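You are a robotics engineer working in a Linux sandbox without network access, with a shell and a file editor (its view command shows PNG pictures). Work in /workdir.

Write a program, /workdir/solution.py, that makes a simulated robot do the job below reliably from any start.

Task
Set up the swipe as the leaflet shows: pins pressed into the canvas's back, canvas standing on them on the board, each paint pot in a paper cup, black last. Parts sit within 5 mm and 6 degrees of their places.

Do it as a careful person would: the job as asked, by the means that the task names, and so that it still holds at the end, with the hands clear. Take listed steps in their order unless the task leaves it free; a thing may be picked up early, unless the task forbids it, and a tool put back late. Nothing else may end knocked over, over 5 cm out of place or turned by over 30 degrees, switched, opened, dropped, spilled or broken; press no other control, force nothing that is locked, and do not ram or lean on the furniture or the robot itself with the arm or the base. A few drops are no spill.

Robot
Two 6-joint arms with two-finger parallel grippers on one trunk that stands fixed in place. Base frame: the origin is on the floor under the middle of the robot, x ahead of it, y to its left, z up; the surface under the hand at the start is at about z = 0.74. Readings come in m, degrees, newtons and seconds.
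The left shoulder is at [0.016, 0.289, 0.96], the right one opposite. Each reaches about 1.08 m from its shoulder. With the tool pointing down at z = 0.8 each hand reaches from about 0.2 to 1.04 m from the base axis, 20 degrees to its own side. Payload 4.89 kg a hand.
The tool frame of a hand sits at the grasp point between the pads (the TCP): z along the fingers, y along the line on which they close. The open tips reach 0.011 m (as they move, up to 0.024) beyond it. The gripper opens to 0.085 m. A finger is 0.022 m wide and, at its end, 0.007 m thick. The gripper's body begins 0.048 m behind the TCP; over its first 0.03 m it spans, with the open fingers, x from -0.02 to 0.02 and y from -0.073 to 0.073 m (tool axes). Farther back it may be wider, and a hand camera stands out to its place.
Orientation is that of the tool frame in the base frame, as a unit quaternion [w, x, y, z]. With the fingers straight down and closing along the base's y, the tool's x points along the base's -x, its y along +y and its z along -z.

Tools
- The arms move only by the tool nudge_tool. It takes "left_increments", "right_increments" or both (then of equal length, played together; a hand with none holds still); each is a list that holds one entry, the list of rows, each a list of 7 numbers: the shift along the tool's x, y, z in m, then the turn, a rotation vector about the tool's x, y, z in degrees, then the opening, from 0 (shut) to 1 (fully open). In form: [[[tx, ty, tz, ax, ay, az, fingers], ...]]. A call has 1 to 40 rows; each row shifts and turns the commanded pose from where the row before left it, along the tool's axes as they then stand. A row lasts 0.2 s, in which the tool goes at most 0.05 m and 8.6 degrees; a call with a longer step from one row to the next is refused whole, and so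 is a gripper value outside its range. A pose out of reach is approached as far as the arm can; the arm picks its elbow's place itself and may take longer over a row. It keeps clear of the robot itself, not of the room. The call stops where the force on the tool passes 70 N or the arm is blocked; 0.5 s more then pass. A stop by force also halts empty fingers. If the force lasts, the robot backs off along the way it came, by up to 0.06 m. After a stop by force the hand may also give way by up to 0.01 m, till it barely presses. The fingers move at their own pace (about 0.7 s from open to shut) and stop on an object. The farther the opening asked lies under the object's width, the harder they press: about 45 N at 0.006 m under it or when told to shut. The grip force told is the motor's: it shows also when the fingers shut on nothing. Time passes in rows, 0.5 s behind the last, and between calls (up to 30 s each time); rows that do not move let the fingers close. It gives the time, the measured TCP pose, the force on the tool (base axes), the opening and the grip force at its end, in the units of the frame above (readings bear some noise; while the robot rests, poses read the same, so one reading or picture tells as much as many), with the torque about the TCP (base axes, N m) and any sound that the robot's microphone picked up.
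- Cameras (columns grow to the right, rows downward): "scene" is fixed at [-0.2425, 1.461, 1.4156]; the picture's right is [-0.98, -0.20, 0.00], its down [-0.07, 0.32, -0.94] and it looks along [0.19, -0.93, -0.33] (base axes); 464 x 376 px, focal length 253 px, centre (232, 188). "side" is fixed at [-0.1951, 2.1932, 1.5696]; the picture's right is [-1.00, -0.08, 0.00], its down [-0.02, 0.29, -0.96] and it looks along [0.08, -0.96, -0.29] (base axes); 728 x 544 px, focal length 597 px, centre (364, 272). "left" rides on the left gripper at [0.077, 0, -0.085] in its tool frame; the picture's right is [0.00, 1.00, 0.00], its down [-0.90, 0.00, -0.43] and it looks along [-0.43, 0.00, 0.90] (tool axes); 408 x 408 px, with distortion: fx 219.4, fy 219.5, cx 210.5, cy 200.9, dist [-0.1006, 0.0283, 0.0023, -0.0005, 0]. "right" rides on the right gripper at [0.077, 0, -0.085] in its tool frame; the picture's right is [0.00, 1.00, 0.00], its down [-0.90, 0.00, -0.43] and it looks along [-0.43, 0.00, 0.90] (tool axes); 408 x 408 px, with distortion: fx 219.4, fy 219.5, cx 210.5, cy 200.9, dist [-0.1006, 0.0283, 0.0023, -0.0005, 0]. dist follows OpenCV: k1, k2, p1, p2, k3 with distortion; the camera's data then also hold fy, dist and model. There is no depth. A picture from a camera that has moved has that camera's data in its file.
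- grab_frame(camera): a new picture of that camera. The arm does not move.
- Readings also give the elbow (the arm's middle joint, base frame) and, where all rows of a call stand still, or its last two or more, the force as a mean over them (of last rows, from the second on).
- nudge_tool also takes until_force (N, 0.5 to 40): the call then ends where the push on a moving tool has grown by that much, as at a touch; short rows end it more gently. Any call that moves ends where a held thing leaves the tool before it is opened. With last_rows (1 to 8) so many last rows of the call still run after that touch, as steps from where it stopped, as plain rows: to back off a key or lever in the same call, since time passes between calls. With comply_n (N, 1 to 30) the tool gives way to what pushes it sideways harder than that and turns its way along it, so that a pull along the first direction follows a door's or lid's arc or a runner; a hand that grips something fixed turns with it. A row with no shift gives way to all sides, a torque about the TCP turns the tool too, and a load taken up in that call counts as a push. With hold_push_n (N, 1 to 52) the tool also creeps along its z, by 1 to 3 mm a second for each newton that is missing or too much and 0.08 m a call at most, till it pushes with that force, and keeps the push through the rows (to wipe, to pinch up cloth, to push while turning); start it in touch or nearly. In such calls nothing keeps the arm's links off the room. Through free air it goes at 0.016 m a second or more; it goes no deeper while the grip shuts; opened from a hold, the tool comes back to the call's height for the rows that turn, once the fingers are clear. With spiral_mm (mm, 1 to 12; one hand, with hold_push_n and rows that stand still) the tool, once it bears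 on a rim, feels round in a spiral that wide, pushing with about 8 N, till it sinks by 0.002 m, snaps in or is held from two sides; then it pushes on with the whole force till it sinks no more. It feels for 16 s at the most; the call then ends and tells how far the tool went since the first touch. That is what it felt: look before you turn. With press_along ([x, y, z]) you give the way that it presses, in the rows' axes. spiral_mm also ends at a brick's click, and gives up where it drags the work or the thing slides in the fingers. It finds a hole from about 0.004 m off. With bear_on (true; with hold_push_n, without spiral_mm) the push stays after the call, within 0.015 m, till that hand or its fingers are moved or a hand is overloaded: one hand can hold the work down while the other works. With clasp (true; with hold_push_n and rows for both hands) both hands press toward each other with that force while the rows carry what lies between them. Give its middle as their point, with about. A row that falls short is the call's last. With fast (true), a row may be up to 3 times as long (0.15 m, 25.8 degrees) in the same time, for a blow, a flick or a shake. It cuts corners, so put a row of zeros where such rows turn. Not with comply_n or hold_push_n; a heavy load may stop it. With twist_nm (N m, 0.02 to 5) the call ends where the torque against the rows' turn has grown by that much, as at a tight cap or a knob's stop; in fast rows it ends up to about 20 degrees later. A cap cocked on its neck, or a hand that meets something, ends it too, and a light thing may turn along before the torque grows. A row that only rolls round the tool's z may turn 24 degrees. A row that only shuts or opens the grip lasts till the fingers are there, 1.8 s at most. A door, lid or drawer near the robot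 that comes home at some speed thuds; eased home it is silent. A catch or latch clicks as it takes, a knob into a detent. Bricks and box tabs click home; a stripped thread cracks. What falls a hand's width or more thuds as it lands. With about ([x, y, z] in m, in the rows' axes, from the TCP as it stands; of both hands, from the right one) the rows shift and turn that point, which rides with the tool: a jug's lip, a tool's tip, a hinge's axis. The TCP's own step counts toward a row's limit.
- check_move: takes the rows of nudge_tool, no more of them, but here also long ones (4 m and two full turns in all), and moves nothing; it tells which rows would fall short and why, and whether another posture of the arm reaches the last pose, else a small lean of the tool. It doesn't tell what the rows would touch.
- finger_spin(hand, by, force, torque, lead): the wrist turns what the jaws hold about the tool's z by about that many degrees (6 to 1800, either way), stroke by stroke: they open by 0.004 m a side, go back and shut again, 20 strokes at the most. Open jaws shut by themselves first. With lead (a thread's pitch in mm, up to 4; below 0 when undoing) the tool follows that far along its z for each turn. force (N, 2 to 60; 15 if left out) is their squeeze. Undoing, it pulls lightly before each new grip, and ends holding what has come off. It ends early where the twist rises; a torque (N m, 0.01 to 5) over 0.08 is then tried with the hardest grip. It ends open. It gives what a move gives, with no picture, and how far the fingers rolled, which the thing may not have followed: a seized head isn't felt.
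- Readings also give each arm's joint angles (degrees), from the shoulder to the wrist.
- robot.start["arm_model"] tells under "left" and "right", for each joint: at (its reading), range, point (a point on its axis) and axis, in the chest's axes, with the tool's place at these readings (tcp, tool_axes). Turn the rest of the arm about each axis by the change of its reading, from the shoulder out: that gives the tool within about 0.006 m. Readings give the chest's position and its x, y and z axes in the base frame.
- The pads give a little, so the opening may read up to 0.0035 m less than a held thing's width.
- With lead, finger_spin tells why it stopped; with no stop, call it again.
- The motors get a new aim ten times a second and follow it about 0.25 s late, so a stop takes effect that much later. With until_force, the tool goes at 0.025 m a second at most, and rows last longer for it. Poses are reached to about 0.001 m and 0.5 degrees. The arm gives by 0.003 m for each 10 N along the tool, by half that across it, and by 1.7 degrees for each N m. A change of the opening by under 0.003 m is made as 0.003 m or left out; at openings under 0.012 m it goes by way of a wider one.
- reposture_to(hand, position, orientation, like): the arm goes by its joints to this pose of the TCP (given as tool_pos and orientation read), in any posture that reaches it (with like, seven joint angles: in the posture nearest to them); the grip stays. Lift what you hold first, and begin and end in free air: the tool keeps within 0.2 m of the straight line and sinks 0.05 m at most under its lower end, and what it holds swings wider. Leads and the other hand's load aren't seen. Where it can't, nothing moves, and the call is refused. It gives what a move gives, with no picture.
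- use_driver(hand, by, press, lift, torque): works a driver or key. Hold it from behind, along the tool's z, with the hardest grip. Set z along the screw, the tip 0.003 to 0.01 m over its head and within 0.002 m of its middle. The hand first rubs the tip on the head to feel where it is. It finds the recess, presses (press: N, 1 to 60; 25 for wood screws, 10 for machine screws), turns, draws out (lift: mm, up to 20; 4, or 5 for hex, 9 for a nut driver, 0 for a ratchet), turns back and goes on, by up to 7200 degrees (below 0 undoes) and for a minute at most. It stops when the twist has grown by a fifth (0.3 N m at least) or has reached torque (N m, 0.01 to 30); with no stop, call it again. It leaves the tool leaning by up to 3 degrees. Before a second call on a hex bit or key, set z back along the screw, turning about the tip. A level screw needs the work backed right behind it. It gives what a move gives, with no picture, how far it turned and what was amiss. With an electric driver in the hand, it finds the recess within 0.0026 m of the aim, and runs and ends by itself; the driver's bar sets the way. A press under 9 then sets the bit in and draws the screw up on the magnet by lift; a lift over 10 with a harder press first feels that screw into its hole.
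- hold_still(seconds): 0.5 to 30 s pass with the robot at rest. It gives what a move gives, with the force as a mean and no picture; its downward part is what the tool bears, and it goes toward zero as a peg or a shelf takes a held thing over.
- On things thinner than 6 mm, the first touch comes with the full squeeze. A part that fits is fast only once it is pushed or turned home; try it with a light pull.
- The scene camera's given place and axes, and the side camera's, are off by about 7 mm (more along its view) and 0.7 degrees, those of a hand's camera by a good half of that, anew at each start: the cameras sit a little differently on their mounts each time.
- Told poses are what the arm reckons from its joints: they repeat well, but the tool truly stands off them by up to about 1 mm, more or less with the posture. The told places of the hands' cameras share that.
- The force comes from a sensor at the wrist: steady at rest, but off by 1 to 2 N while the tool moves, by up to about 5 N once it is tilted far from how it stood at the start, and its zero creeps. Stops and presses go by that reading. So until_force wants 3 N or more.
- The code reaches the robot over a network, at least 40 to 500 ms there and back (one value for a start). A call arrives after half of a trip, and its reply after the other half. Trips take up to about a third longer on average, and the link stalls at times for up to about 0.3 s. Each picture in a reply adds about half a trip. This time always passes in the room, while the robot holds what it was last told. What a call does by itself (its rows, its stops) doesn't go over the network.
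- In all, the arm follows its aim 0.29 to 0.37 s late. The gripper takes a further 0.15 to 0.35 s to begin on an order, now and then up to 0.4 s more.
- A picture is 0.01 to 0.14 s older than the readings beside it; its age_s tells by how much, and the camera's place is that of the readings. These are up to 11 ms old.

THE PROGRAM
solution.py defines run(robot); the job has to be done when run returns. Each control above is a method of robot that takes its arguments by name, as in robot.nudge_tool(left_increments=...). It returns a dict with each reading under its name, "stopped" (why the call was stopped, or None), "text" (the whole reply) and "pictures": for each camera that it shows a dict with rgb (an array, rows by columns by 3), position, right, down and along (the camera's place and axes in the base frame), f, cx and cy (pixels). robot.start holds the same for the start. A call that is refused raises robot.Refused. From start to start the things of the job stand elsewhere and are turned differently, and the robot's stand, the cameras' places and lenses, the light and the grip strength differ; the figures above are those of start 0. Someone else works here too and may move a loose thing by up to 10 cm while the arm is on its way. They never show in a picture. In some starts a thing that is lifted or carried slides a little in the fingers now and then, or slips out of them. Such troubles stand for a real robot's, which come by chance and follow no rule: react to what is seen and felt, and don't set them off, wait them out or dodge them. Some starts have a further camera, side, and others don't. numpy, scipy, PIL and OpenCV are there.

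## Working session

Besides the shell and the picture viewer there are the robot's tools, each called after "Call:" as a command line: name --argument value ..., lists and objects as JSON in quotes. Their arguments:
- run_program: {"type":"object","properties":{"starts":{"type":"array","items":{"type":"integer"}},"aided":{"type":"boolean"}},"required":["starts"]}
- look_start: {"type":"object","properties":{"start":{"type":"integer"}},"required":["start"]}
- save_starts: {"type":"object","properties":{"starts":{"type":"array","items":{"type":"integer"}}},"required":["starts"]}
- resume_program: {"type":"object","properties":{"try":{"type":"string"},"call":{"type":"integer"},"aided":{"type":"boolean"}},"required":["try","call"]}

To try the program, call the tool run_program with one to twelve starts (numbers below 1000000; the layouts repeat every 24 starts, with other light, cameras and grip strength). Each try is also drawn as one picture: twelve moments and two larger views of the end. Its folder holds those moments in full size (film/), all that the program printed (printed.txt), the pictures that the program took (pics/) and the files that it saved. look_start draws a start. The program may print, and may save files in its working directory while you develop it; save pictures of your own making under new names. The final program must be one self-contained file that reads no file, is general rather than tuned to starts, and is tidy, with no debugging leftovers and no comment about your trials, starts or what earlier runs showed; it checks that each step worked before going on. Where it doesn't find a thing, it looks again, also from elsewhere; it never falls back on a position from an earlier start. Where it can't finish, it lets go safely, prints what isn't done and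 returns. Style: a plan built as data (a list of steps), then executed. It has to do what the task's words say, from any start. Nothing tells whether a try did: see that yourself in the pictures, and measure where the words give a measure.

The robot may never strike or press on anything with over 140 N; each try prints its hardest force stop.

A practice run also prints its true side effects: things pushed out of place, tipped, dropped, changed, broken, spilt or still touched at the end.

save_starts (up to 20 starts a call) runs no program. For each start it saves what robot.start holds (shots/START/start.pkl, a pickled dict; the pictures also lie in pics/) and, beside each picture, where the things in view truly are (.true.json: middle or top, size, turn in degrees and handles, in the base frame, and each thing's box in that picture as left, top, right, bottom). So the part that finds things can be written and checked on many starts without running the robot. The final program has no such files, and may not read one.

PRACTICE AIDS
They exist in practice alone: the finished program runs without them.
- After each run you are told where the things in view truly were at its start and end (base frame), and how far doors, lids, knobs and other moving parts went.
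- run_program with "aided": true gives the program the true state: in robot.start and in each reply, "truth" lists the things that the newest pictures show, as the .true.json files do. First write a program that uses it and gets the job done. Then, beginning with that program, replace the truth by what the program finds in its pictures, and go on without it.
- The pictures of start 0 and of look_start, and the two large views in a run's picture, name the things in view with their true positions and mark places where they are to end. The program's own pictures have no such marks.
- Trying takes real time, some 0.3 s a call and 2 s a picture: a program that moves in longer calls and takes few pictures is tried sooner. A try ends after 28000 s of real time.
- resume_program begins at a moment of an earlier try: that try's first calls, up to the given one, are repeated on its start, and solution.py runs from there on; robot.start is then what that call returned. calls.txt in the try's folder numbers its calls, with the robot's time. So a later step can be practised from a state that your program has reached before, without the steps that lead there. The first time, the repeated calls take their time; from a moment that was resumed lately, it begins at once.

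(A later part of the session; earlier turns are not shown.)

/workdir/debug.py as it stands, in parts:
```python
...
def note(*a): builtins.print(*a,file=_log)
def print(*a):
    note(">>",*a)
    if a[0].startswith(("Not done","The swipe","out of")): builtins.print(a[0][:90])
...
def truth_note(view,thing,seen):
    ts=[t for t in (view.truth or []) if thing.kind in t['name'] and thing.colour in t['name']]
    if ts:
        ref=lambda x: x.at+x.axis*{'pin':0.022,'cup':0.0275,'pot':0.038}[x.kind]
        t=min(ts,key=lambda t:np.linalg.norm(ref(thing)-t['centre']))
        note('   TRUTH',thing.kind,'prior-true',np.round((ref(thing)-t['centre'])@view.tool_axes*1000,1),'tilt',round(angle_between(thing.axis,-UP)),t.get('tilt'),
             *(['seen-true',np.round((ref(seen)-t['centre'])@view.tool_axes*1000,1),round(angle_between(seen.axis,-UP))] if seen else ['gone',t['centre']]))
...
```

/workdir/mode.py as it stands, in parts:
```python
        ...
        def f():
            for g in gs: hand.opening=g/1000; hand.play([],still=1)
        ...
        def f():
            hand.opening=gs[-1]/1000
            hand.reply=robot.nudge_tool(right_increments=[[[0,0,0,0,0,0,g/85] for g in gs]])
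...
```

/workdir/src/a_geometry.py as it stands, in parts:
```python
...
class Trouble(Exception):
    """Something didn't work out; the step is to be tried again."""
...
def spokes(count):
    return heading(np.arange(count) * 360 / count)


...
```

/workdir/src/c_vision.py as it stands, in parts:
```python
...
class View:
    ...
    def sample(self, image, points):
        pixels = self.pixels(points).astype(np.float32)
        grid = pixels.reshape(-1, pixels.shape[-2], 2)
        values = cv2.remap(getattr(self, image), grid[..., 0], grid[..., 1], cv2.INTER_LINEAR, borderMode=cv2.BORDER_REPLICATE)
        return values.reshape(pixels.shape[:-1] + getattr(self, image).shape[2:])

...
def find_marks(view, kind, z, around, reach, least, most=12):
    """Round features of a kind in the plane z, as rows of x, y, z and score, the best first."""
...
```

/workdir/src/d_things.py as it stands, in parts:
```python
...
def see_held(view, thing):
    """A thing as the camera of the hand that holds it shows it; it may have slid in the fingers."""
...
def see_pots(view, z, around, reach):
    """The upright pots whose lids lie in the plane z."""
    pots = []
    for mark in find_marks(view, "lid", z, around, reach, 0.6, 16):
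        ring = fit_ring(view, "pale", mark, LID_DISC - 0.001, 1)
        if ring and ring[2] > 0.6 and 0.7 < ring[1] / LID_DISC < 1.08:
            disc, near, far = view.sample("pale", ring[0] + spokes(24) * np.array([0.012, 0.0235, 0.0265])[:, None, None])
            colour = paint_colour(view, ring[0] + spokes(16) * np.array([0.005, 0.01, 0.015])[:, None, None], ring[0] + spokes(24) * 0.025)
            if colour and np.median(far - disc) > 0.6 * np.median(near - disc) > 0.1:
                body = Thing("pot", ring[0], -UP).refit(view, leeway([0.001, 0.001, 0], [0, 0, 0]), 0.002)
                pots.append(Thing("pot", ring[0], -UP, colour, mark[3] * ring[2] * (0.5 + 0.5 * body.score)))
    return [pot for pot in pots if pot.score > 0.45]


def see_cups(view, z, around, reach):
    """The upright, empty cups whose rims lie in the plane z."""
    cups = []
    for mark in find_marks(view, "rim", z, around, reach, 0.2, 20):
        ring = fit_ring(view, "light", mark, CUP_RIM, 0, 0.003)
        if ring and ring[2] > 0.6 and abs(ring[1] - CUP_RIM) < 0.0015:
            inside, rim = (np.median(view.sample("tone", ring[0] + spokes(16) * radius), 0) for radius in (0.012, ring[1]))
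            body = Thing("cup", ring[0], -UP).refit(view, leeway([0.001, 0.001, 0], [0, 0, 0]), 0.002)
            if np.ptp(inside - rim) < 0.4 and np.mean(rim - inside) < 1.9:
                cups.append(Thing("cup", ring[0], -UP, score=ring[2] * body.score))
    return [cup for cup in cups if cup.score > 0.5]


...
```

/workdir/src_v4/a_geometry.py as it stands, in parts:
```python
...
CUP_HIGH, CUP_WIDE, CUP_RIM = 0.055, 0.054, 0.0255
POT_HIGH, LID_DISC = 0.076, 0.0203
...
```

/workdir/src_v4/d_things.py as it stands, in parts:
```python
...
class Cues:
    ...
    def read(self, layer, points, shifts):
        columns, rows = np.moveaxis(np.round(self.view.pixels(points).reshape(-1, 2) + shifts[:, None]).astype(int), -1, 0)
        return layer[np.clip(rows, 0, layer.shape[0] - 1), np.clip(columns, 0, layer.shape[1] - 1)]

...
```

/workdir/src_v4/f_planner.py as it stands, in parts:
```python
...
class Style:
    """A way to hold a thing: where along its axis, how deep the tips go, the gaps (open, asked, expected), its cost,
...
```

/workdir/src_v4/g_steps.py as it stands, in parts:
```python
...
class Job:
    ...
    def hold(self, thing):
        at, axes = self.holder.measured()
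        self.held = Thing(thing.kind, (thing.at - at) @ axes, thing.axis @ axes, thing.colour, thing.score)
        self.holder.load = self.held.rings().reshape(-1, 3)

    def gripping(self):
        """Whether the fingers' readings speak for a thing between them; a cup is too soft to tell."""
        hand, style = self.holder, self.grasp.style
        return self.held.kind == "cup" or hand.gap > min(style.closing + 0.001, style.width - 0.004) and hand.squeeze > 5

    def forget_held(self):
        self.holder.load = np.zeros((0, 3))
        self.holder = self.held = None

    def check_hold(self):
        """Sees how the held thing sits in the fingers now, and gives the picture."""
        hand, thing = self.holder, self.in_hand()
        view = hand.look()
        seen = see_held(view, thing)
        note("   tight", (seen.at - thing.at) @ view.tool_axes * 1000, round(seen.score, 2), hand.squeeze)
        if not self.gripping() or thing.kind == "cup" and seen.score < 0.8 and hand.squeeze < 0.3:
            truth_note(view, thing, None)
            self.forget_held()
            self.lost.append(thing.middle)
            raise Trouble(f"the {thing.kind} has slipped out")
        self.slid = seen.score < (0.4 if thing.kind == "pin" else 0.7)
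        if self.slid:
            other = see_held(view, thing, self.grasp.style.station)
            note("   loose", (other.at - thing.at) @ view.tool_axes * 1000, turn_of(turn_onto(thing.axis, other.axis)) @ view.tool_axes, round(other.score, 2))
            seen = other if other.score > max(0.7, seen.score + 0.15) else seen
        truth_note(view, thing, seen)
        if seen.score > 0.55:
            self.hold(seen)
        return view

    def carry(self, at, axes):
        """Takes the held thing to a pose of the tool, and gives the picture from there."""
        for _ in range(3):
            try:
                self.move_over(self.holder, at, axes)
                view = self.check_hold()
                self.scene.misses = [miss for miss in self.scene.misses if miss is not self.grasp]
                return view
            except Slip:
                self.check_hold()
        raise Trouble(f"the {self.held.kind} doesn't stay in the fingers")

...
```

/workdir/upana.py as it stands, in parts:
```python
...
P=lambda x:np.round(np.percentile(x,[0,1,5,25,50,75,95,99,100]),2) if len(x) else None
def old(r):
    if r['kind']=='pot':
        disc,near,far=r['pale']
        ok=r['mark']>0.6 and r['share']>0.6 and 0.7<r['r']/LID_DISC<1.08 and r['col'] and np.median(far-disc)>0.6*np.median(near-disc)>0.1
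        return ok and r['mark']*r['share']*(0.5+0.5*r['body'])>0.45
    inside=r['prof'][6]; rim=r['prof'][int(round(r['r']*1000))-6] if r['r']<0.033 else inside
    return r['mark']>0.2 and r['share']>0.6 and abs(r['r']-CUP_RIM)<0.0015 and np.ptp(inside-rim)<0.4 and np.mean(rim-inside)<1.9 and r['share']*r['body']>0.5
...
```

```bash
cd /workdir && cat src/e_scene.py src/f_planner.py
```

```text
# ---------------------------------------------------------------- what is known of the table

def clearance(points, prisms):
    """Distances of points from the nearest prism; a prism is x, y, yaw, two half sizes, a rounding and its top."""
    x, y = points[..., 0, None] - prisms[:, 0], points[..., 1, None] - prisms[:, 1]
    cos, sin = heading(prisms[:, 2]).T[:2]
    along, across = np.abs(x * cos + y * sin) - prisms[:, 3], np.abs(y * cos - x * sin) - prisms[:, 4]
    beside = np.hypot(np.maximum(along, 0), np.maximum(across, 0)) + np.minimum(np.maximum(along, across), 0) - prisms[:, 5]
    above = points[..., 2, None] - prisms[:, 6]
    return np.where(np.minimum(beside, above) > 0, np.hypot(beside, above), np.maximum(beside, above)).min(-1, initial=1.0)


def slab(frame, centre, half, top):
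    return [*placed(frame, centre), frame[2], *half, 0.0, top]


class Scene:
    """The frames of the board, the block and the canvas (lying on its face, or standing on its pins), and the small things.

    A hole or a well is "empty", holds a "pin", a "cup" or a "pot" in a cup, or is "unknown" till it has been seen."""

    def __init__(self):
        self.board = self.block = self.lying = self.standing = None
        self.holes, self.wells = ["unknown"] * len(HOLES), ["unknown"] * len(WELLS)
        self.loose, self.misses = [], []

    def without(self, thing):
        other = copy.copy(self)
        other.loose = [loose for loose in self.loose if loose is not thing]
        return other

    def home(self, kind, k):
        """A pin, cup or pot as it is to sit in its place number k."""
        frame, pattern = (self.lying, HOLES) if kind == "pin" else (self.board, WELLS)
        return Thing(kind, at_height(placed(frame, pattern[k]), SEATED[kind]), -UP, LEAFLET_ORDER[k] if kind == "pot" else "")

    def prisms(self):
        rows, things = [], list(self.loose)
        if self.board is not None:
            rows += [slab(self.board, [0, 0.045], [0.175, 0.1035], BOARD_TOP), slab(self.board, WELLS[2], [0.175, 0.035], RACK_TOP)]
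            things += [self.home("cup" if state == "cup" else "pot", k) for k, state in enumerate(self.wells) if state != "empty"]
        if self.block is not None:
            rows.append(slab(self.block, [0, 0], BLOCK_BOX[:2], BLOCK_TOP))
        if self.standing is not None:
            rows.append(slab(self.standing, [0, 0], CANVAS_HALF, CANVAS_FACE))
        if self.lying is not None:
            for way in np.vstack([np.eye(2), -np.eye(2)]):
                bar = np.where(way, CANVAS_BAR / 2, CANVAS_HALF)
                rows.append(slab(self.lying, way * (CANVAS_HALF - bar), bar, CANVAS_BACK))
            things += [self.home("pin", k) for k, state in enumerate(self.holes) if state != "empty"]
        for thing in things:
            length, radius = OUTLINES[thing.kind].max(0)
            top = max(thing.at[2], thing.at[2] + length * thing.axis[2]) + radius * np.hypot(*thing.axis[:2])
            rows.append([*thing.middle[:2], bearing(thing.axis), np.hypot(*thing.axis[:2]) * length / 2, 0, radius, top])
        return np.array(rows).reshape(-1, 7)

    def ground(self, point):
        """The height of the table, or of the flat thing on it, at a point."""
        return max([TABLE] + [prism[6] for prism in self.prisms() if not prism[5] and clearance(at_height(point, TABLE), prism[None]) < 0])

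    def stock(self, kind, colour=""):
        return [thing for thing in self.loose if (thing.kind, thing.colour) == (kind, colour)]

    def wanted(self, kind, colour=""):
        """How many loose things of a kind and colour there can still be."""
        if kind == "pin":
            return len(HOLES) - self.holes.count("pin")
        return sum(state in ("empty", "unknown") if kind == "cup" else state != "pot" and colour == own
                   for state, own in zip(self.wells, LEAFLET_ORDER))

    def missing(self, kind):
        """Whether a loose thing of a kind is yet to be found."""
        return any(len(self.stock(kind, colour)) < self.wanted(kind, colour) for colour in (LEAFLET_ORDER if kind == "pot" else [""]))

    def in_sight(self, view, thing):
        """Whether a picture ought to show a thing plainly."""
        ray = thing.at + unit(view.eye - thing.at) * np.linspace(0.01, 0.15, 15)[:, None]
        return view.grain(thing.at) < 0.0022 and view.shows(thing.rings()).all() and clearance(ray, self.without(thing).prisms()).min() > 0.01

    def merge(self, view, kind, found):
        """Takes in what a picture shows of one kind; things go that it should have shown, or that are doubtful and too many."""
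        for thing in [thing for thing in self.loose if thing.kind == kind]:
            thing.score -= 0.4 * self.in_sight(view, thing)
            if thing.score < 0 or any(apart(thing.middle, new.middle) < 1.4 * OUTLINES[kind][0, 1] for new in found):
                self.loose.remove(thing)
        self.loose += found
        for colour in {thing.colour for thing in self.loose if thing.kind == kind}:
            for thing in sorted(self.stock(kind, colour), key=lambda thing: -thing.score)[self.wanted(kind, colour):]:
                if thing.score < (0.7 if thing.lying and kind != "pin" else 0.45):
                    self.loose.remove(thing)

    def note_canvas_and_pins(self, view, around, reach):
        """Takes in the loose pins, and the canvas if it is seen lying on its face; gives those pins and whether it is."""
        readings = see_pins(view, self.ground)
        frame = see_canvas(view, [seated for _, seated in readings if seated.score > 0.65], around, reach) if reach else None
        if frame is not None:
            last = 0 if self.lying is None else self.lying[2]
            self.lying, self.standing = np.array([*frame[:2], last + wrap(frame[2] - last, 180)]), None
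        for k, hole in enumerate([] if self.lying is None else at_height(placed(self.lying, HOLES), CANVAS_BACK)):
            there = [reading for reading in readings if reading[1].score > 0.6 and apart(reading[1].at, hole) < 0.004]
            readings = [reading for reading in readings if reading not in there]
            if frame is not None and (there or see_hole(view, hole, 0.003) is not None):
                self.holes[k] = "pin" if there else "empty"
        pins = [pin for pin, _ in readings if pin.score > 0.62 and np.linalg.norm(pin.at[:2]) < 1.25]
        self.merge(view, "pin", pins)
        return pins, frame is not None

    def note_block(self, view, around, reach):
        if self.block is not None:
            if not view.shows(at_height(placed(self.block, CORNERS * BLOCK_BOX[:2]), BLOCK_TOP)).all():
                return
            frame, share = fit_slab(view, BLOCK_BOX, self.block, BLOCK_TOP, 0.004)
            if share > 0.55:
                self.block = frame
                return
        frame = see_slab(view, "warm", BLOCK_BOX, BLOCK_TOP, around, reach)
        if frame is not None and (self.block is not None or self.ground(frame) == TABLE):
            self.block = frame

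    def note_rack(self, view):
        """Takes in what the wells hold; gives the numbers of those that the picture shows plainly."""
        wells, states = placed(self.board, WELLS), {}
        empty = [Thing("empty", mark[:3], -UP) for mark in find_marks(view, "well", WELL_EDGE, wells[2], 0.16, 0.55)]
        for thing in empty + see_cups(view, SEATED["cup"], wells[2], 0.16) + see_pots(view, SEATED["pot"], wells[2], 0.16):
            k = int(apart(wells, thing.at).argmin())
            if apart(wells[k], thing.at) < 0.0045:
                stray = self.wells[k] == "cup" and thing.colour not in ("", LEAFLET_ORDER[k])
                states[k] = "cup" if stray else thing.kind
                if stray:
                    self.loose = [other for other in self.loose if other.colour != thing.colour] + [thing]
        note("   rack", states)
        for k, state in states.items():
            self.wells[k] = state
        return list(states)

    def note_cups_and_pots(self, view, around, reach, fallen=()):
        """Takes in the loose cups and pots, and gives them; the kinds named as fallen are looked for on their sides and on flat things too."""
        racked = [self.home(state, k) for k, state in enumerate(self.wells) if state in SEATED]
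        vacant = [well for well, state in zip(placed(self.board, WELLS), self.wells) if state not in SEATED and apart(well, around) < reach]
        others = [at_height(well, z) for well in placed(self.board, WELLS) for z in (WELL_EDGE, SEATED["cup"], SEATED["pot"])]
        found = []
        for kind, see in (("pot", see_pots), ("cup", see_cups)):
            for z in (TABLE, BOARD_TOP, CANVAS_FACE) if kind in fallen else (TABLE,):
                taken = view.pixels(others + [thing.at for thing in found])
                found += [thing for thing in see(view, z + OUTLINES[kind][-1, 0], around, reach)
                          if self.ground(thing.at) == z and apart(taken, view.pixels(thing.at)).min() * view.grain(thing.at) > 0.01]
        cues = Cues(view, found + racked)
        for kind in ("pot", "cup"):
            if kind in fallen:
                found += see_fallen(cues, kind, self.ground, around, min(reach, 0.25), vacant)
            else:
                fits = [cues.settle(thing) for thing in self.loose if thing.kind == kind and thing.lying]
                found += [fit for fit in fits if fit.score > FALLEN_SCORE[kind]]
            self.merge(view, kind, [thing for thing in found if thing.kind == kind])
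        return found

    def confirm_board(self, view):
        """Whether a picture shows the board where it is thought to be; its frame is brought up to date."""
        points, marks = board_points(self.board), {}
        for k, (point, state) in enumerate(zip(points, ["spot"] * len(HOLES) + self.wells)):
            if state in ("cup", "pot"):
                top = at_height(point, SEATED[state])
                ring = fit_ring(view, "pale", top, LID_DISC, 1) if state == "pot" else fit_ring(view, "light", top, CUP_RIM, 0, 0.003)
                if ring and ring[2] > 0.6 and apart(ring[0], top) < 0.0035:
                    marks[k] = point
            else:
                mark = (fit_spot if state == "spot" else fit_well)(view, point)
                if mark is not None and apart(mark, point) < 0.003:
                    marks[k] = mark
        if len(marks) > 1:
            self.board = fit_frame(BOARD_MARKS[[*marks] * 2 + [*range(len(points))]], [*marks.values()] * 2 + [*points])
        note("   board marks", list(marks), self.board)
        return len(marks) > 1

# ---------------------------------------------------------------- choosing grasps

@dataclass
class Style:
    """A way to hold a thing: where along its axis, how deep the tips go, the gaps (open, asked, expected), its cost,
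    the yaws off square and the greatest lean."""
    station: float
    depth: float
    opening: float
    closing: float
    width: float
    cost: float = 0.0
    skews: tuple = (0,)
    lean: float = 55.0


# Ways to hold a thing by its top, by its kind and by whether it lies on its side.
STYLES = {
    ("pin", True): [Style(0.003, 0.0088, 0.038, 0.012, 0.0195), Style(0.003, 0.0088, 0.027, 0.012, 0.0195, 1.0)],
    ("pin", False): [Style(0.003, 0.0088, 0.038, 0.012, 0.0195)],
    ("cup", True): [Style(0.002, 0.018, 0.07, 0.048, 0.048), Style(0.002, 0.009, 0.062, 0.048, 0.048, 1.5)],
    ("cup", False): [Style(0.001, 0.019, 0.07, 0.048, 0.048), Style(0.001, 0.019, 0.062, 0.048, 0.048, 1.0)],
    ("pot", True): [Style(0.004, 0.018, 0.076, 0.05, 0.057), Style(0.004, 0.011, 0.066, 0.05, 0.057, 1.5)],
    ("pot", False): [Style(0.004, 0.013, 0.074, 0.05, 0.057), Style(0.004, 0.013, 0.066, 0.05, 0.057, 1.0)],
}
# Ways to take a fallen thing that is out of reach or hemmed in, good only for laying it down elsewhere.
RESCUES = {
    "pin": [Style(0.015, 0.008, 0.036, 0.01, 0.02, 1.5, (-20, 0, 20)),
            Style(0.017, 0.008, 0.05, 0.01, 0.03, 2.5, (-55, -40, 40, 55)),
            Style(0.022, 0.008, 0.055, 0.024, 0.044, 2.5, (70, 80, 90, 100, 110))],
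    "cup": [Style(0.005, 0.016, 0.072, 0.048, 0.048, 2.0, (-15, 15)),
            Style(0.003, -0.008, 0.062, 0.046, 0.046, 4.0, lean=10)],
    "pot": [Style(0.045, 0.012, 0.06, 0.03, 0.045, 2.0, (-25, 0, 25)),
            Style(0.038, 0.008, FULL_GAP, 0.068, 0.076, 3.5, (90,)),
            Style(0.004, -0.006, 0.068, 0.048, 0.055, 4.0, lean=10)],
}
LEANS = np.arange(-55.0, 56, 5)
PRESSING_LEANS = (-55.0, -50.0)


@dataclass(eq=False)
class Grasp:
    hand: Hand
    style: Style
    at: np.ndarray
    axes: np.ndarray
    cost: float


def pose_costs(prisms, hand, places, axes, gap, rise):
    """How awkward tool poses are, by the room that the joints and the fingers have; endless where there is none."""
    room = np.minimum(ease(hand.side, places, axes), ease(hand.side, places + UP * rise, axes))
    costs, able = np.full(len(places), np.inf), room > 1
    if able.any():
        points = places[able, None] + hand_points(gap) @ axes[able].transpose(0, 2, 1)
        near = prisms[apart(prisms, places[0]) < 0.3 + prisms[:, 3]]
        low = points[..., 2] < near[:, 6].max(initial=TABLE) + 0.03
        free = np.full(low.shape, 0.03)
        free[low] = np.minimum(clearance(points[low], near), 0.03)
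        free = np.where(points[..., 2].min(1) > TABLE + 0.0008, free.min(1), 0)
        costs[able] = np.where(free > 0.001, 0.01 / np.maximum(free, 0.001) + 10 / room[able], np.inf)
    return costs


def grip_place(thing, style, axes):
    """Where the TCP belongs for tool axes, so that the pads meet the thing at the style's station and depth."""
    sine, cosine = -axes[..., 2, 0], -axes[..., 2, 2]
    x = 0.0063 * sine
    z = tip_reach(style.width) - (style.depth - (0.011 - np.abs(x)) * np.abs(sine)) / cosine
    return thing.at + thing.axis * style.station - axes[..., 0] * x[..., None] - axes[..., 2] * z[..., None]


def grasps(scene, hands, thing, styles, leans=LEANS):
    """For each hand, style and lean the best grasp of a thing, the least awkward first; those like one that has missed it cost more."""
    found, prisms = [], scene.without(thing).prisms()
    for hand, style, lean in itertools.product(hands, styles, leans):
        if abs(lean) > style.lean:
            continue
        turns = [bearing(thing.axis) + half + np.array(style.skews) for half in (0, 180)] if thing.lying else [np.arange(0.0, 360, 10)]
        for yaws in turns:
            axes = facing(yaws, lean)
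            places = grip_place(thing, style, axes)
            costs = pose_costs(prisms, hand, places, axes, style.opening, RISES[thing.kind]) + style.cost + (lean / 40) ** 2
            costs += 1.5 * (thing.at[1] * MIRROR[hand.side][1] < -0.1)
            for miss in scene.misses:
                costs += (1 + 2 * (miss.style is style)) * (apart(places, miss.at) < 0.03) * (np.abs(axes[..., 1] @ miss.axes[:, 1]) > 0.9)
            best = costs.argmin()
            if np.isfinite(costs[best]):
                found.append(Grasp(hand, style, places[best], axes[best], costs[best]))
    return sorted(found, key=lambda grasp: grasp.cost)


def placings(scene, grasp, thing, goal):
    """The tool poses, all round, that bring a thing held in this grasp to a goal, with their costs and the thing's axes there."""
    axis = goal.axis
    if goal.lying:
        along = thing.axis if thing.lying else thing.axis[2] * grasp.axes[:, 2]
        axis = heading(bearing(along) + 180 * (thing.axis[2] > 0.9), np.degrees(np.arcsin(goal.axis[2])))
    turns = rot("z", np.arange(0.0, 360, 10)) @ turn_onto(thing.axis, axis)
    places, axes = goal.middle + turns @ (grasp.at - thing.middle), turns @ grasp.axes
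    gap = max(grasp.style.width, 2 * OUTLINES[thing.kind][0, 1]) + 0.01
    costs = pose_costs(scene.without(thing).prisms(), grasp.hand, places, axes, gap, RISES[thing.kind])
    return places, axes, costs + (max(angle_between(axes[0, :, 2], -UP) - 50, 0) / 8) ** 2, turns @ thing.axis


def direct_grasp(scene, hands, thing, goal):
    """The best grasp that takes a thing to its goal in one go, or None; its cost includes that of the placing."""
    best, pin = None, thing.kind == "pin"
    for grasp in grasps(scene, hands, thing, STYLES[thing.kind, thing.lying], PRESSING_LEANS if pin else LEANS):
        if best and grasp.cost >= best.cost:
            break
        if grasp.axes[:, 2] @ thing.axis > (0.6 if pin else 0.5):
            grasp.cost += placings(scene, grasp, thing, goal)[2].min()
            if grasp.cost < (best.cost if best else np.inf):
                best = grasp
    return best


def free_spots(scene, thing, toward, shunned=None):
    """Free places on the table around the board, the handiest first."""
    spots = at_height(placed(scene.board, lattice(np.arange(-0.48, 0.49, 0.03), np.arange(-0.11, 0.2, 0.03))), TABLE)
    room = clearance(spots, scene.without(thing).prisms())
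    if shunned is not None:
        room = np.minimum(room, apart(spots, shunned) - 0.06)
    costs = apart(spots, thing.at) + apart(spots, toward) + 10 * np.maximum(0.09 - room, 0)
    return spots[[k for k in np.argsort(costs) if room[k] > OUTLINES[thing.kind][-1, 0] / 2 + 0.015]][:75:3]


def leavings(scene, grasp, thing, spot):
    """The ways to leave a held thing at a spot on the table, as (cost, the thing there): standing if it can be, else on its side."""
    (height, slope), length = LYING[thing.kind], OUTLINES[thing.kind][-1, 0]
    if thing.kind != "pin" and grasp.style not in RESCUES[thing.kind] and grasp.axes[:, 2] @ thing.axis > 0.5:
        standing = Thing(thing.kind, spot + UP * length, -UP, thing.colour)
        cost = placings(scene, grasp, thing, standing)[2].min()
        return [(cost, standing)] if np.isfinite(cost) else []
    _, _, costs, ways = placings(scene, grasp, thing, centred(thing.kind, spot + UP * height, heading(0, slope)))
    return [(costs[k], centred(thing.kind, spot + UP * height, ways[k], thing.colour)) for k in np.flatnonzero(np.isfinite(costs))[::3]]


def way_station(scene, hands, thing, goal, onward=True):
    """Cost, grasp of a thing and the thing left in a free place, or None; from there it goes onward to a goal in one go, or is out of its way."""
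    options = grasps(scene, hands, thing, STYLES[thing.kind, thing.lying] + RESCUES[thing.kind] * int(not thing.upright))
    spots = free_spots(scene, thing, goal.at) if onward else free_spots(scene, thing, thing.at, goal.at)
    plans = []
    for grasp, spot in itertools.product(options[:8], spots):
        for cost, left in leavings(scene, grasp, thing, spot):
            cost += getattr(direct_grasp(scene.without(thing), hands, left, goal), "cost", np.inf) if onward else 0
            if np.isfinite(cost):
                plans.append((grasp.cost + cost, grasp, left))
        if len(plans) >= 3:
            break
    return min(plans, key=lambda plan: plan[0], default=None)
```

```bash
cd /workdir && cat upfeat.py upana.py; cat dev.py; ls runs | tail -30; nproc; du -sh runs
```

```text
from dev import *
cv2.setNumThreads(1)
import sys
from multiprocessing import Pool
def votes(v,t,squash=np.eye(3)):
    points,normals=round_edges(OUTLINES[t.kind],t.at,squash@turn_onto(UP,t.axis),v.eye); ok=v.shows(points)
    if ok.sum()<6: return 0,0
    along=(v.pixels(points+0.001*np.cross(normals,unit(points-v.eye)))-v.pixels(points))@[1,1j]
    w=-(v.read(v.runs,points)[0]*np.exp(-2j*np.angle(along))).real[ok]
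    return w.mean(),np.percentile(w,25)
def one(f):
    run=f.split('/')[1]; n=int(f[-7:-4]); v=VP(run,n); out=[]
    if not v.truth or v.gap<0.06 or n<10 and not v.mount.any(): return out
    c=v.on_plane([204,150],0.78)
    if np.linalg.norm(c-v.eye)>0.6: return out
    for kind,zs in (('pot',(TABLE+POT_HIGH,SEATED['pot'])),('cup',(TABLE+CUP_HIGH,SEATED['cup']))):
      for z in zs:
        H=OUTLINES[kind][-1,0]; T=[t for t in v.truth if kind in t['name'] and t['tilt']<5 and abs(t['centre'][2]+H/2-z)<0.004]
        if kind=='cup': T=[t for t in T if not any('pot' in u['name'] and apart(u['centre'],t['centre'])<0.01 for u in v.truth)]
        hit=set()
        for mark in find_marks(v,'lid' if kind=='pot' else 'rim',z,c,0.25,0.5 if kind=='pot' else 0.15,16):
            ring=fit_ring(v,"pale",mark,LID_DISC-0.001,1) if kind=='pot' else fit_ring(v,"light",mark,CUP_RIM,0,0.003)
            if not ring or ring[2]<0.45: continue
            body=Thing(kind,ring[0],-UP).refit(v,leeway([0.001,0.001,0],[0,0,0]),0.002)
            lab=next((i for i,t in enumerate(T) if apart(t['centre'],ring[0])<0.005),None); hit.add(lab)
            other=[t['name'].split()[-1]+str(round(t['centre'][2],3)) for t in v.truth if ('cup' in t['name'] or 'pot' in t['name']) and np.linalg.norm(v.pixels(np.array(t['centre'])+UP*0.03)-v.pixels(ring[0]))*v.grain(ring[0])<0.025]
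            prof=np.median(v.sample('tone',ring[0]+spokes(24)*np.arange(0.006,0.0331,0.001)[:,None,None]),1)
            pale=v.sample("pale",ring[0]+spokes(24)*np.array([0.012,0.0235,0.0265])[:,None,None])
            col=paint_colour(v,ring[0]+spokes(16)*np.array([0.005,0.01,0.015])[:,None,None],ring[0]+spokes(24)*0.025)
            out.append(dict(run=run,n=n,kind=kind,z=z,at=ring[0],true=lab is not None,other=other,mark=mark[3],r=ring[1],share=ring[2],body=body.score,votes=votes(v,body),prof=prof,pale=pale,col=col,grain=v.grain(ring[0]),name=T[lab]['name'] if lab is not None else ''))
        for i,t in enumerate(T):
            top=at_height(t['centre'],z)
            if i not in hit and apart(top,c)<0.24 and v.shows(top+spokes(12)*0.03).all(): out.append(dict(run=run,n=n,kind=kind,z=z,at=top,true=True,missed=True,grain=v.grain(top)))
    return out
if __name__=='__main__':
    fs=sorted(f for f in glob.glob('runs/0*/v*.pkl') if int(f[5:8])>=17 and int(f[-7:-4])>5); print(len(fs))
    with Pool(2) as p: res=sum(p.map(one,fs,8),[])
    pickle.dump(res,open('up.pkl','wb')); print(len(res))
from dev import *
res=pickle.load(open('up.pkl','rb'))
P=lambda x:np.round(np.percentile(x,[0,1,5,25,50,75,95,99,100]),2) if len(x) else None
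def old(r):
    if r['kind']=='pot':
        disc,near,far=r['pale']
        ok=r['mark']>0.6 and r['share']>0.6 and 0.7<r['r']/LID_DISC<1.08 and r['col'] and np.median(far-disc)>0.6*np.median(near-disc)>0.1
        return ok and r['mark']*r['share']*(0.5+0.5*r['body'])>0.45
    inside=r['prof'][6]; rim=r['prof'][int(round(r['r']*1000))-6] if r['r']<0.033 else inside
    return r['mark']>0.2 and r['share']>0.6 and abs(r['r']-CUP_RIM)<0.0015 and np.ptp(inside-rim)<0.4 and np.mean(rim-inside)<1.9 and r['share']*r['body']>0.5
if __name__=='__main__':
  for kind in ('pot','cup'):
    R=[r for r in res if r['kind']==kind and r['grain']<0.0022]; M=[r for r in R if r.get('missed')]; C=[r for r in R if not r.get('missed')]
    T=[r for r in C if r['true']]; F=[r for r in C if not r['true']]
    print(kind,'missed',len(M),'true',len(T),'accepted',sum(bool(old(r)) for r in T),'false accepted',sum(bool(old(r)) for r in F))
    Fa=[r for r in F if old(r)]
    print(Counter((r['z'],re.sub(r'0\.\d+',lambda m:m[0][:4],' '.join(r['other'])),r['col'] if kind=='pot' else '') for r in Fa).most_common(12)) if (re:=__import__('re')) else 0
    for name,S in (('true',T),('falseacc',Fa)):
        for f in ('mark','share','body'): print('  ',name,f,P([r[f] for r in S]))
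        print('  ',name,'votes',P([r['votes'][0] for r in S])); print('  ',name,'r',P([r['r']*1000 for r in S]))
import glob,json,pickle,time,os
exec(''.join(open(f).read() for f in sorted(glob.glob('/workdir/src/*.py'))))
from tools import sheet,load,pics,truth
np.set_printoptions(precision=4,suppress=True,linewidth=200)
def trace(h): pass
def rundir(run): return glob.glob(f"/workdir/runs/{run:03d}_*" if isinstance(run,int) else f"/workdir/runs/{run}")[0]
def VP(run,n,mount=None):
    f=glob.glob(f'{rundir(run)}/**/v{n:03d}.pkl',recursive=True)[0]
    d=pickle.load(open(f,'rb')); v=View(d['picture'],d['mount'] if mount is None else mount,d['gap'],d['at'],d['axes']); v.side=d['side']; v.truth=d['truth']; v.number=n; return v
def bgr(v): return np.ascontiguousarray(v.rgb[...,::-1]).astype(np.uint8)
def show(run,ns,cols=3,s=1.2,**k):
    ims=[]
    for n in ns:
        im=bgr(VP(run,n)); cv2.putText(im,f'{run}/{n}',(3,14),0,0.45,(0,0,255),1); ims.append(im)
    sheet(ims,cols=cols,s=s,**k)
def note(*a): pass
def draw(v,things,im=None,s=3,col=(0,255,0)):
    if im is None: im=cv2.resize(bgr(v),None,fx=s,fy=s,interpolation=cv2.INTER_CUBIC)
    for t in things:
        pts=round_edges(OUTLINES[t.kind],t.at,turn_onto(UP,t.axis),v.eye)[0] if isinstance(t,Thing) else np.asarray(t)
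        for p in (v.pixels(pts)+0.5)*s-0.5: cv2.circle(im,(int(round(p[0])),int(round(p[1]))),1,col,-1)
    return im
def crop(v,t,half=0.035,size=160,things=None):
    c=v.pixels(t.middle if isinstance(t,Thing) else t); r=half/v.grain(t.middle if isinstance(t,Thing) else t); z=size/2/r
    M=np.array([[z,0,size/2-z*c[0]],[0,z,size/2-z*c[1]]]); im=cv2.warpAffine(bgr(v),M,(size,size),flags=cv2.INTER_CUBIC)
    for x in (things if things is not None else [t]):
        pts=round_edges(OUTLINES[x.kind],x.at,turn_onto(UP,x.axis),v.eye)[0] if isinstance(x,Thing) else np.asarray(x).reshape(-1,3)
        for p in v.pixels(pts)@M[:,:2].T+M[:,2]: cv2.circle(im,(int(round(p[0])),int(round(p[1]))),1,(0,0,255),-1)
    return im
def VS(n,side):
    st=pickle.load(open(f'/workdir/shots/{n}/start.pkl','rb')); w,x,y,z=st[side+'_orientation']
    return View(st['pictures'][side],np.zeros(6),0.085,np.array(st[side+'_tool_pos']),Rotation.from_quat([x,y,z,w]).as_matrix())
019_start15
019_start16
019_start17
019_start18
019_start19
019_start20
019_start8
020_start1
020_start10
020_start13
020_start14
020_start17
020_start18
020_start20
020_start21
020_start22
021_start16
021_start17
021_start18
021_start2
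021_start20
021_start21
021_start22
022_start18
022_start2
023_start11
023_start18
023_start21
024_start11
024_start21
2
2.0G	runs
```

```bash
cd /workdir && cat > upana2.py <<'E'
from upana import *
R=[r for r in res if r['kind']=='pot' and not r.get('missed') and r['grain']<0.0024]
T=[r for r in R if r['true']]
Fa=[r for r in R if not r['true'] and old(r) and not any('pot' in o for o in r['other'])]
print(len(T),len(Fa),Counter(r['col'] for r in Fa),Counter(r['col'] for r in T))
TB=[r for r in T if r['col']=='black']
def feats(r):
    disc,near,far=r['pale']; pr=r['prof'].mean(1)
    return dict(mark=r['mark'],share=r['share'],body=r['body'],ev=r['votes'][0],r=r['r']*1000,contrast=np.median(near-disc),far=np.median(far-disc),
       flat=pr[17:22].min()-pr[17:22].max(), nf=np.median(far-near), inner=pr[10]-pr[2], step=(pr[17]-pr[10])/(pr[17]-pr[2]+1e-6))
for name,S in (('true',T),('trueblack',TB),('false',Fa)):
    F=[feats(r) for r in S]
    for k in F[0]: print(name,k,P([f[k] for f in F]))
    print()
E
python upana2.py
```

```text
1336 186 Counter({'black': 185, 'green': 1}) Counter({'teal': 356, 'black': 331, 'violet': 267, 'green': 203, 'magenta': 179})
true mark [0.51 0.65 0.92 0.99 1.   1.   1.   1.   1.  ]
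true share [0.56 0.69 0.79 1.   1.   1.   1.   1.   1.  ]
true body [0.26 0.35 0.45 0.6  0.72 0.82 0.95 1.   1.  ]
true ev [0.15 0.35 0.52 0.63 0.68 0.74 0.81 0.91 0.93]
true r [16.89 17.84 18.65 19.45 20.05 20.54 20.91 21.09 21.23]
true contrast [0.63 1.18 1.25 1.69 2.2  2.59 2.77 3.09 3.44]
true far [0.57 1.08 1.17 1.62 2.13 2.52 2.73 3.01 3.33]
true flat [-0.35 -0.22 -0.15 -0.09 -0.07 -0.05 -0.04 -0.02 -0.02]
true nf [-0.23 -0.17 -0.11 -0.08 -0.06 -0.04 -0.    0.03  0.07]
true inner [-0.27 -0.17 -0.11 -0.02 -0.    0.02  0.12  0.23  0.31]
true step [0.7  0.78 0.9  0.98 1.   1.02 1.05 1.09 1.31]

trueblack mark [0.51 0.56 0.9  1.   1.   1.   1.   1.   1.  ]
trueblack share [0.62 0.65 0.75 1.   1.   1.   1.   1.   1.  ]
trueblack body [0.26 0.32 0.37 0.56 0.67 0.77 0.87 0.94 1.  ]
trueblack ev [0.27 0.43 0.53 0.62 0.66 0.7  0.8  0.87 0.92]
trueblack r [17.65 17.97 18.68 19.18 19.69 20.15 20.72 20.93 21.14]
trueblack contrast [1.61 2.13 2.36 2.53 2.6  2.64 2.71 2.75 2.78]
trueblack far [1.55 2.01 2.29 2.45 2.53 2.58 2.64 2.69 2.71]
trueblack flat [-0.27 -0.18 -0.14 -0.09 -0.07 -0.06 -0.04 -0.03 -0.02]
trueblack nf [-0.21 -0.15 -0.11 -0.07 -0.05 -0.04 -0.01 -0.    0.01]
trueblack inner [-0.27 -0.23 -0.17 -0.1  -0.05 -0.    0.04  0.18  0.28]
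trueblack step [0.88 0.93 0.98 1.   1.02 1.04 1.07 1.09 1.11]

false mark [0.66 0.74 0.79 0.9  0.94 0.97 0.99 0.99 0.99]
false share [0.65 0.65 0.69 0.75 0.83 0.9  1.   1.   1.  ]
false body [0.28 0.35 0.38 0.47 0.52 0.59 0.68 0.73 0.78]
false ev [-0.06 -0.04  0.02  0.13  0.22  0.3   0.42  0.48  0.74]
false r [16.3  17.13 19.22 20.03 20.96 21.58 21.85 21.89 21.91]
false contrast [0.65 0.8  0.98 1.19 1.35 1.5  1.69 1.85 2.3 ]
false far [0.66 0.7  0.86 1.03 1.17 1.31 1.49 1.83 2.15]
false flat [-0.43 -0.39 -0.32 -0.23 -0.15 -0.07 -0.02 -0.01 -0.  ]
false nf [-0.43 -0.38 -0.32 -0.22 -0.15  0.    0.03  0.09  0.12]
false inner [0.02 0.08 0.23 0.36 0.44 0.53 0.68 0.8  0.83]
false step [0.45 0.46 0.5  0.64 0.7  0.75 0.83 0.94 0.99]
```

```bash
cd /workdir && cat > upana3.py <<'E'
from upana import *
R=[r for r in res if r['kind']=='pot' and not r.get('missed') and r['grain']<0.0024]
T=[r for r in R if r['true']]
F=[r for r in R if not r['true'] and not any('pot' in o for o in r['other'])]
def new(r,a,b):
    disc,near,far=r['pale']; pr=r['prof'].min(1)
    ok=r['mark']>0.6 and r['share']>0.6 and 0.7<r['r']/LID_DISC<1.08 and r['col'] and np.median(far-disc)>0.6*np.median(near-disc)>0.1
    ok=ok and (pr[17]-pr[9])>a*(pr[17]-pr[1])
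    return bool(ok and r['mark']*r['share']*min(0.2+1.2*r['votes'][0],1)>b)
print(len(T),sum(map(bool,map(old,T))),len(F),sum(map(bool,map(old,F))))
for a in (0,0.75,0.8,0.85,0.9):
    print(a,[(sum(new(r,a,b) for r in T),sum(new(r,a,b) for r in F)) for b in (0.4,0.45,0.5,0.55,0.6)])
print([(r['run'],r['n'],r['other'],r['col']) for r in F if new(r,0.85,0.5)])
R=[r for r in res if r['kind']=='cup' and not r.get('missed') and r['grain']<0.0024]
T=[r for r in R if r['true']]
F=[r for r in R if not r['true'] and not any('cup' in o for o in r['other'])]
F2=[r for r in R if not r['true'] and any('pot' in o for o in r['other']) and any('cup' in o for o in r['other'])]
def newc(r,a,b):
    inside=r['prof'][6]; rim=r['prof'][int(round(r['r']*1000))-6] if r['r']<0.033 else inside
    return bool(r['mark']>0.2 and r['share']>0.6 and abs(r['r']-CUP_RIM)<0.0015 and np.ptp(inside-rim)<0.4 and np.mean(rim-inside)<1.9 and r['share']*((1-a)*r['body']+a*(r['votes'][0]+0.15))>b)
print('cups',len(T),sum(map(bool,map(old,T))),len(F),sum(map(bool,map(old,F))),len(F2),sum(map(bool,map(old,F2))))
for a in (0,0.3,0.5,0.7,1):
    print(a,[(sum(newc(r,a,b) for r in T),sum(newc(r,a,b) for r in F),sum(newc(r,a,b) for r in F2)) for b in (0.3,0.35,0.4,0.45,0.5,0.55)])
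print([(r['run'],r['n'],r['other'],round(r['z'],3)) for r in F+F2 if newc(r,0.5,0.4)])
print('missed cups',len([r for r in res if r['kind']=='cup' and r.get('missed') and r['grain']<0.0024]))
for r in T:
    if not newc(r,0.5,0.4):
        inside=r['prof'][6]; rim=r['prof'][int(round(r['r']*1000))-6]
        print(r['run'],r['n'],round(r['z'],3),np.round([r['mark'],r['share'],r['r']*1000,r['body'],r['votes'][0],np.ptp(inside-rim),np.mean(rim-inside),r['grain']*1000],2))
E
python upana3.py | cut -c1-600 | head -90
```

```text
1336 1307 7285 186
0 [(1317, 72), (1313, 46), (1307, 23), (1295, 11), (1283, 4)]
0.75 [(1315, 52), (1311, 33), (1305, 15), (1293, 9), (1281, 3)]
0.8 [(1307, 31), (1303, 18), (1297, 8), (1285, 6), (1273, 2)]
0.85 [(1293, 13), (1289, 5), (1283, 1), (1271, 1), (1259, 0)]
0.9 [(1264, 4), (1260, 2), (1254, 0), (1242, 0), (1230, 0)]
[('023_start21', 11, ['cup0.768'], 'black')]
cups 1768 1728 7853 1 128 0
0 [(1745, 23, 2), (1745, 14, 1), (1742, 5, 0), (1740, 3, 0), (1728, 1, 0), (1697, 1, 0)]
0.3 [(1745, 28, 5), (1745, 13, 4), (1741, 7, 3), (1729, 5, 1), (1713, 2, 0), (1685, 1, 0)]
0.5 [(1745, 35, 5), (1740, 14, 5), (1732, 8, 4), (1722, 8, 4), (1702, 4, 4), (1676, 2, 0)]
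0.7 [(1739, 38, 5), (1733, 24, 5), (1724, 11, 5), (1710, 8, 4), (1690, 8, 4), (1659, 3, 4)]
1 [(1729, 39, 5), (1722, 30, 5), (1705, 28, 5), (1692, 17, 5), (1663, 10, 5), (1617, 9, 4)]
[('017_start6', 85, [], 0.795), ('017_start9', 10, [], 0.795), ('019_start11', 52, ['pot0.778'], 0.795), ('019_start17', 58, ['pot0.778'], 0.795), ('021_start22', 56, ['pot0.778'], 0.795), ('021_start22', 88, ['pot0.778'], 0.795), ('021_start22', 98, ['pot0.778'], 0.795), ('021_start22', 103, ['pot0.778'], 0.795), ('019_start11', 54, ['cup0.779', 'pot0.795'], np.float64(0.807)), ('019_start12', 54, ['cup0.779', 'pot0.795'], 0.795), ('019_start19', 66, ['cup0.779', 'pot0.795'], np.float64(0.807)), ('021_start22', 105, ['cup0.779', 'pot0.795'], np.float64(0.807))]
missed cups 15
017_start7 13 0.795 [ 0.46  0.98 25.27  0.88  0.69  0.43  1.24  0.71]
017_start8 19 0.795 [ 0.17  0.71 25.78  0.78  0.78  0.28  1.15  0.67]
017_start8 27 0.795 [ 0.81  0.79 25.21  0.67  0.03  0.15  0.62  2.22]
017_start8 37 0.795 [ 0.8   0.81 25.34  0.73  0.09  0.13  0.54  2.23]
017_start8 47 0.795 [ 0.8   0.81 25.41  0.68  0.03  0.16  0.61  2.23]
017_start8 57 0.795 [ 0.75  0.75 25.24  0.64  0.08  0.13  0.6   2.24]
017_start8 67 0.795 [ 0.76  0.77 25.38  0.67  0.01  0.16  0.59  2.23]
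017_start9 13 0.795 [ 0.47  0.54 25.86  0.84  0.55  0.02  0.17  1.26]
018_start7 10 0.795 [ 0.19  0.85 25.22  0.88  0.73  0.07  0.68  0.7 ]
018_start7 14 0.795 [ 0.3   0.62 22.88  0.6   0.35  0.07  0.63  0.7 ]
018_start7 18 0.795 [ 0.43  0.46 26.67  0.48  0.36  0.13  1.03  0.7 ]
018_start7 19 0.795 [ 0.47  0.5  26.72  0.69  0.53  0.05  0.46  1.14]
019_start11 13 0.795 [ 0.17  0.85 25.26  0.84  0.75  0.21  0.86  0.62]
019_start15 16 0.795 [ 0.17  0.71 25.5   0.89  0.63  0.06  0.52  1.37]
019_start15 26 0.795 [ 0.51  0.85 25.34  0.79  0.81  0.18  1.96  0.69]
019_start16 12 0.795 [ 0.68  0.54 26.26  0.88  0.66  0.02  0.16  1.05]
019_start16 12 0.795 [ 0.63  0.52 26.49  0.64  0.48  0.    0.1   1.49]
019_start16 12 0.795 [ 0.59  0.71 25.55  0.71  0.21  0.06  0.32  0.93]
019_start16 12 0.795 [ 0.2   0.96 25.34  0.92  0.56  0.08  0.47  0.6 ]
019_start16 41 0.795 [ 0.17  0.88 25.28  0.8   0.69  0.13  0.89  0.71]
019_start16 80 0.807 [ 0.72  0.9  25.2   0.6   0.06  0.05  0.41  2.32]
019_start16 100 0.807 [ 0.62  0.96 25.13  0.53  0.    0.01  0.3   2.33]
019_start17 48 0.795 [ 0.48  0.67 25.35  0.69  0.33  0.27  1.31  1.64]
019_start17 49 0.795 [ 0.28  0.65 25.39  0.57  0.42  0.26  1.27  2.05]
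019_start19 44 0.807 [ 0.61  0.58 25.51  0.91  0.22  0.01  0.16  1.31]
020_start17 12 0.795 [ 0.19  0.79 25.14  0.97  0.78  0.19  0.89  0.43]
020_start21 13 0.795 [ 0.31  0.48 26.47  0.81  0.65  0.05  0.23  1.24]
021_start17 12 0.795 [ 0.68  0.56 26.17  0.62  0.36  0.02  0.15  0.91]
021_start18 48 0.807 [ 0.39  0.69 25.61  0.69  0.25  0.02  0.57  1.45]
021_start18 51 0.807 [ 0.43  0.69 25.47  0.6   0.25  0.04  0.52  1.45]
021_start18 57 0.807 [ 0.32  0.67 25.6   0.72  0.22  0.03  0.56  1.45]
021_start2 52 0.795 [ 0.16  0.94 25.24  0.89  0.64  0.24  1.    0.65]
021_start2 70 0.795 [ 0.16  0.94 25.36  0.85  0.74  0.06  0.76  0.7 ]
021_start2 72 0.807 [ 0.18  0.83 25.15  0.95  0.77  0.06  1.05  1.09]
021_start22 12 0.795 [ 0.17  0.83 25.22  0.77  0.73  0.07  0.49  0.65]
021_start22 51 0.807 [ 0.35  0.58 25.15  0.71  0.78  0.05  1.61  0.9 ]
```

```bash
cd /workdir && python - <<'E'
import re
def sub(f,a,b,n=1):
    s=open(f).read(); assert s.count(a)==n,(f,a,s.count(a)); open(f,'w').write(s.replace(a,b))
D='src/d_things.py'
sub(D,'''            disc, near, far = view.sample("pale", ring[0] + spokes(24) * np.array([0.012, 0.0235, 0.0265])[:, None, None])
''','''            disc, edge, near, far = np.median(view.sample("pale", ring[0] + spokes(24) * np.array([0.007, 0.015, 0.023, 0.0265])[:, None, None]), 1)
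''')
sub(D,'''            if colour and np.median(far - disc) > 0.6 * np.median(near - disc) > 0.1:
''','''            if colour and far - disc > 0.6 * (near - disc) > 0.1 and edge - disc < 0.15 * (near - disc):
''')
sub(D,'''mark[3] * ring[2] * (0.5 + 0.5 * body.score)))
    return [pot for pot in pots if pot.score > 0.45]''','''mark[3] * ring[2] * min(0.2 + 1.2 * body.evidence, 1)))
    return [pot for pot in pots if pot.score > 0.48]''')
sub(D,'find_marks(view, "rim", z, around, reach, 0.2, 20)','find_marks(view, "rim", z, around, reach, 0.15, 20)')
sub(D,'return [cup for cup in cups if cup.score > 0.5]','return [cup for cup in cups if cup.score > 0.39]')

F='src/f_planner.py'
s=open(F).read()
s=s.replace('0.048, 0.048','0.0497, 0.049')
s=s.replace('''            Style(0.017, 0.008, 0.05, 0.01, 0.03, 2.5, (-55, -40, 40, 55)),''','''            Style(0.025, 0.008, 0.04, 0.016, 0.025, 2.0, (-15, 0, 15)),
            Style(0.017, 0.008, 0.05, 0.01, 0.03, 2.5, (-55, -40, 40, 55)),''')
open(F,'w').write(s)

G='src/g_steps.py'
s=open(G).read()
a=s.index('        seen = see_held(view, thing)\n'); b=s.index('    def carry(')
s=s[:a]+'''        seen = see_held(view, thing)
        note("   tight", (seen.at - thing.at) @ view.tool_axes * 1000, round(seen.score, 2), round(seen.evidence, 2), hand.gap, hand.squeeze)
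        if not self.gripping() or thing.kind == "cup" and seen.evidence < (0.27 if hand.squeeze < 0.4 else 0.1):
            truth_note(view, thing, None)
            self.forget_held()
            self.lost.append(thing.middle)
            raise Trouble(f"the {thing.kind} has slipped out")
        truth_note(view, thing, seen)
        self.slid = np.linalg.norm(seen.at - thing.at) > 0.0025 or seen.score < 0.4
        if seen.score > 0.55:
            self.hold(seen)
        return view

'''+s[b:]
open(G,'w').write(s)
E
grep -n "0.0497" src/f_planner.py; cat t3.py | head -40
```

```text
22:    ("cup", True): [Style(0.002, 0.018, 0.07, 0.0497, 0.049), Style(0.002, 0.009, 0.062, 0.0497, 0.049, 1.5)],
23:    ("cup", False): [Style(0.001, 0.019, 0.07, 0.0497, 0.049), Style(0.001, 0.019, 0.062, 0.0497, 0.049, 1.0)],
33:    "cup": [Style(0.005, 0.016, 0.072, 0.0497, 0.049, 2.0, (-15, 15)),
from dev import *
from upfeat import votes
cs=pickle.load(open('held.pkl','rb')); rng=np.random.default_rng(0)
R={}
for run,look,kind,at,tr in cs:
    v=VP(run,look); ax=v.tool_axes
    for slide in ((0,0.004) if tr is not None else (0,)):
        t=Thing(kind,(at if slide==0 else tr+rng.normal(0,0.0005,3))+UP*slide,-UP)
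        for name,sq in (('plain',np.eye(3)),('squash',np.eye(3)-np.outer(ax[:,1],ax[:,1])*(1-v.gap/CUP_WIDE)*0.5))[:1+(kind=='cup')]:
            fits=[Thing(kind,t.at-UP*s,t.axis).refit(v,leeway([0.0007,0.0005,0.001],[0.3 if kind=='cup' else 1]*3,ax),0.004,sq) for s in (0,0.003,0.006)]
            sc=[votes(v,f,sq)[0] for f in fits]; b=int(np.argmax([f.score+s-0.05*i for i,(f,s) in enumerate(zip(fits,sc))])); f=fits[b]
            R.setdefault((kind,name,'gone' if tr is None else slide),[]).append((f.score,sc[b],b,*((f.at-tr)@ax*1000 if tr is not None else (0,0,0)),np.linalg.norm(f.at-t.at)*1000))
for k,r in sorted(R.items(),key=str):
    r=np.array(r); P=lambda x:np.round(np.percentile(x,[0,10,50,90,100]),2)
    print(k,len(r),'share',P(r[:,0]),'votes',P(r[:,1]),'pick',np.bincount(r[:,2].astype(int)),'\n     err',P(np.linalg.norm(r[:,3:6],axis=1)),'mean',r[:,3:6].mean(0).round(1),'moved',P(r[:,6]))
```

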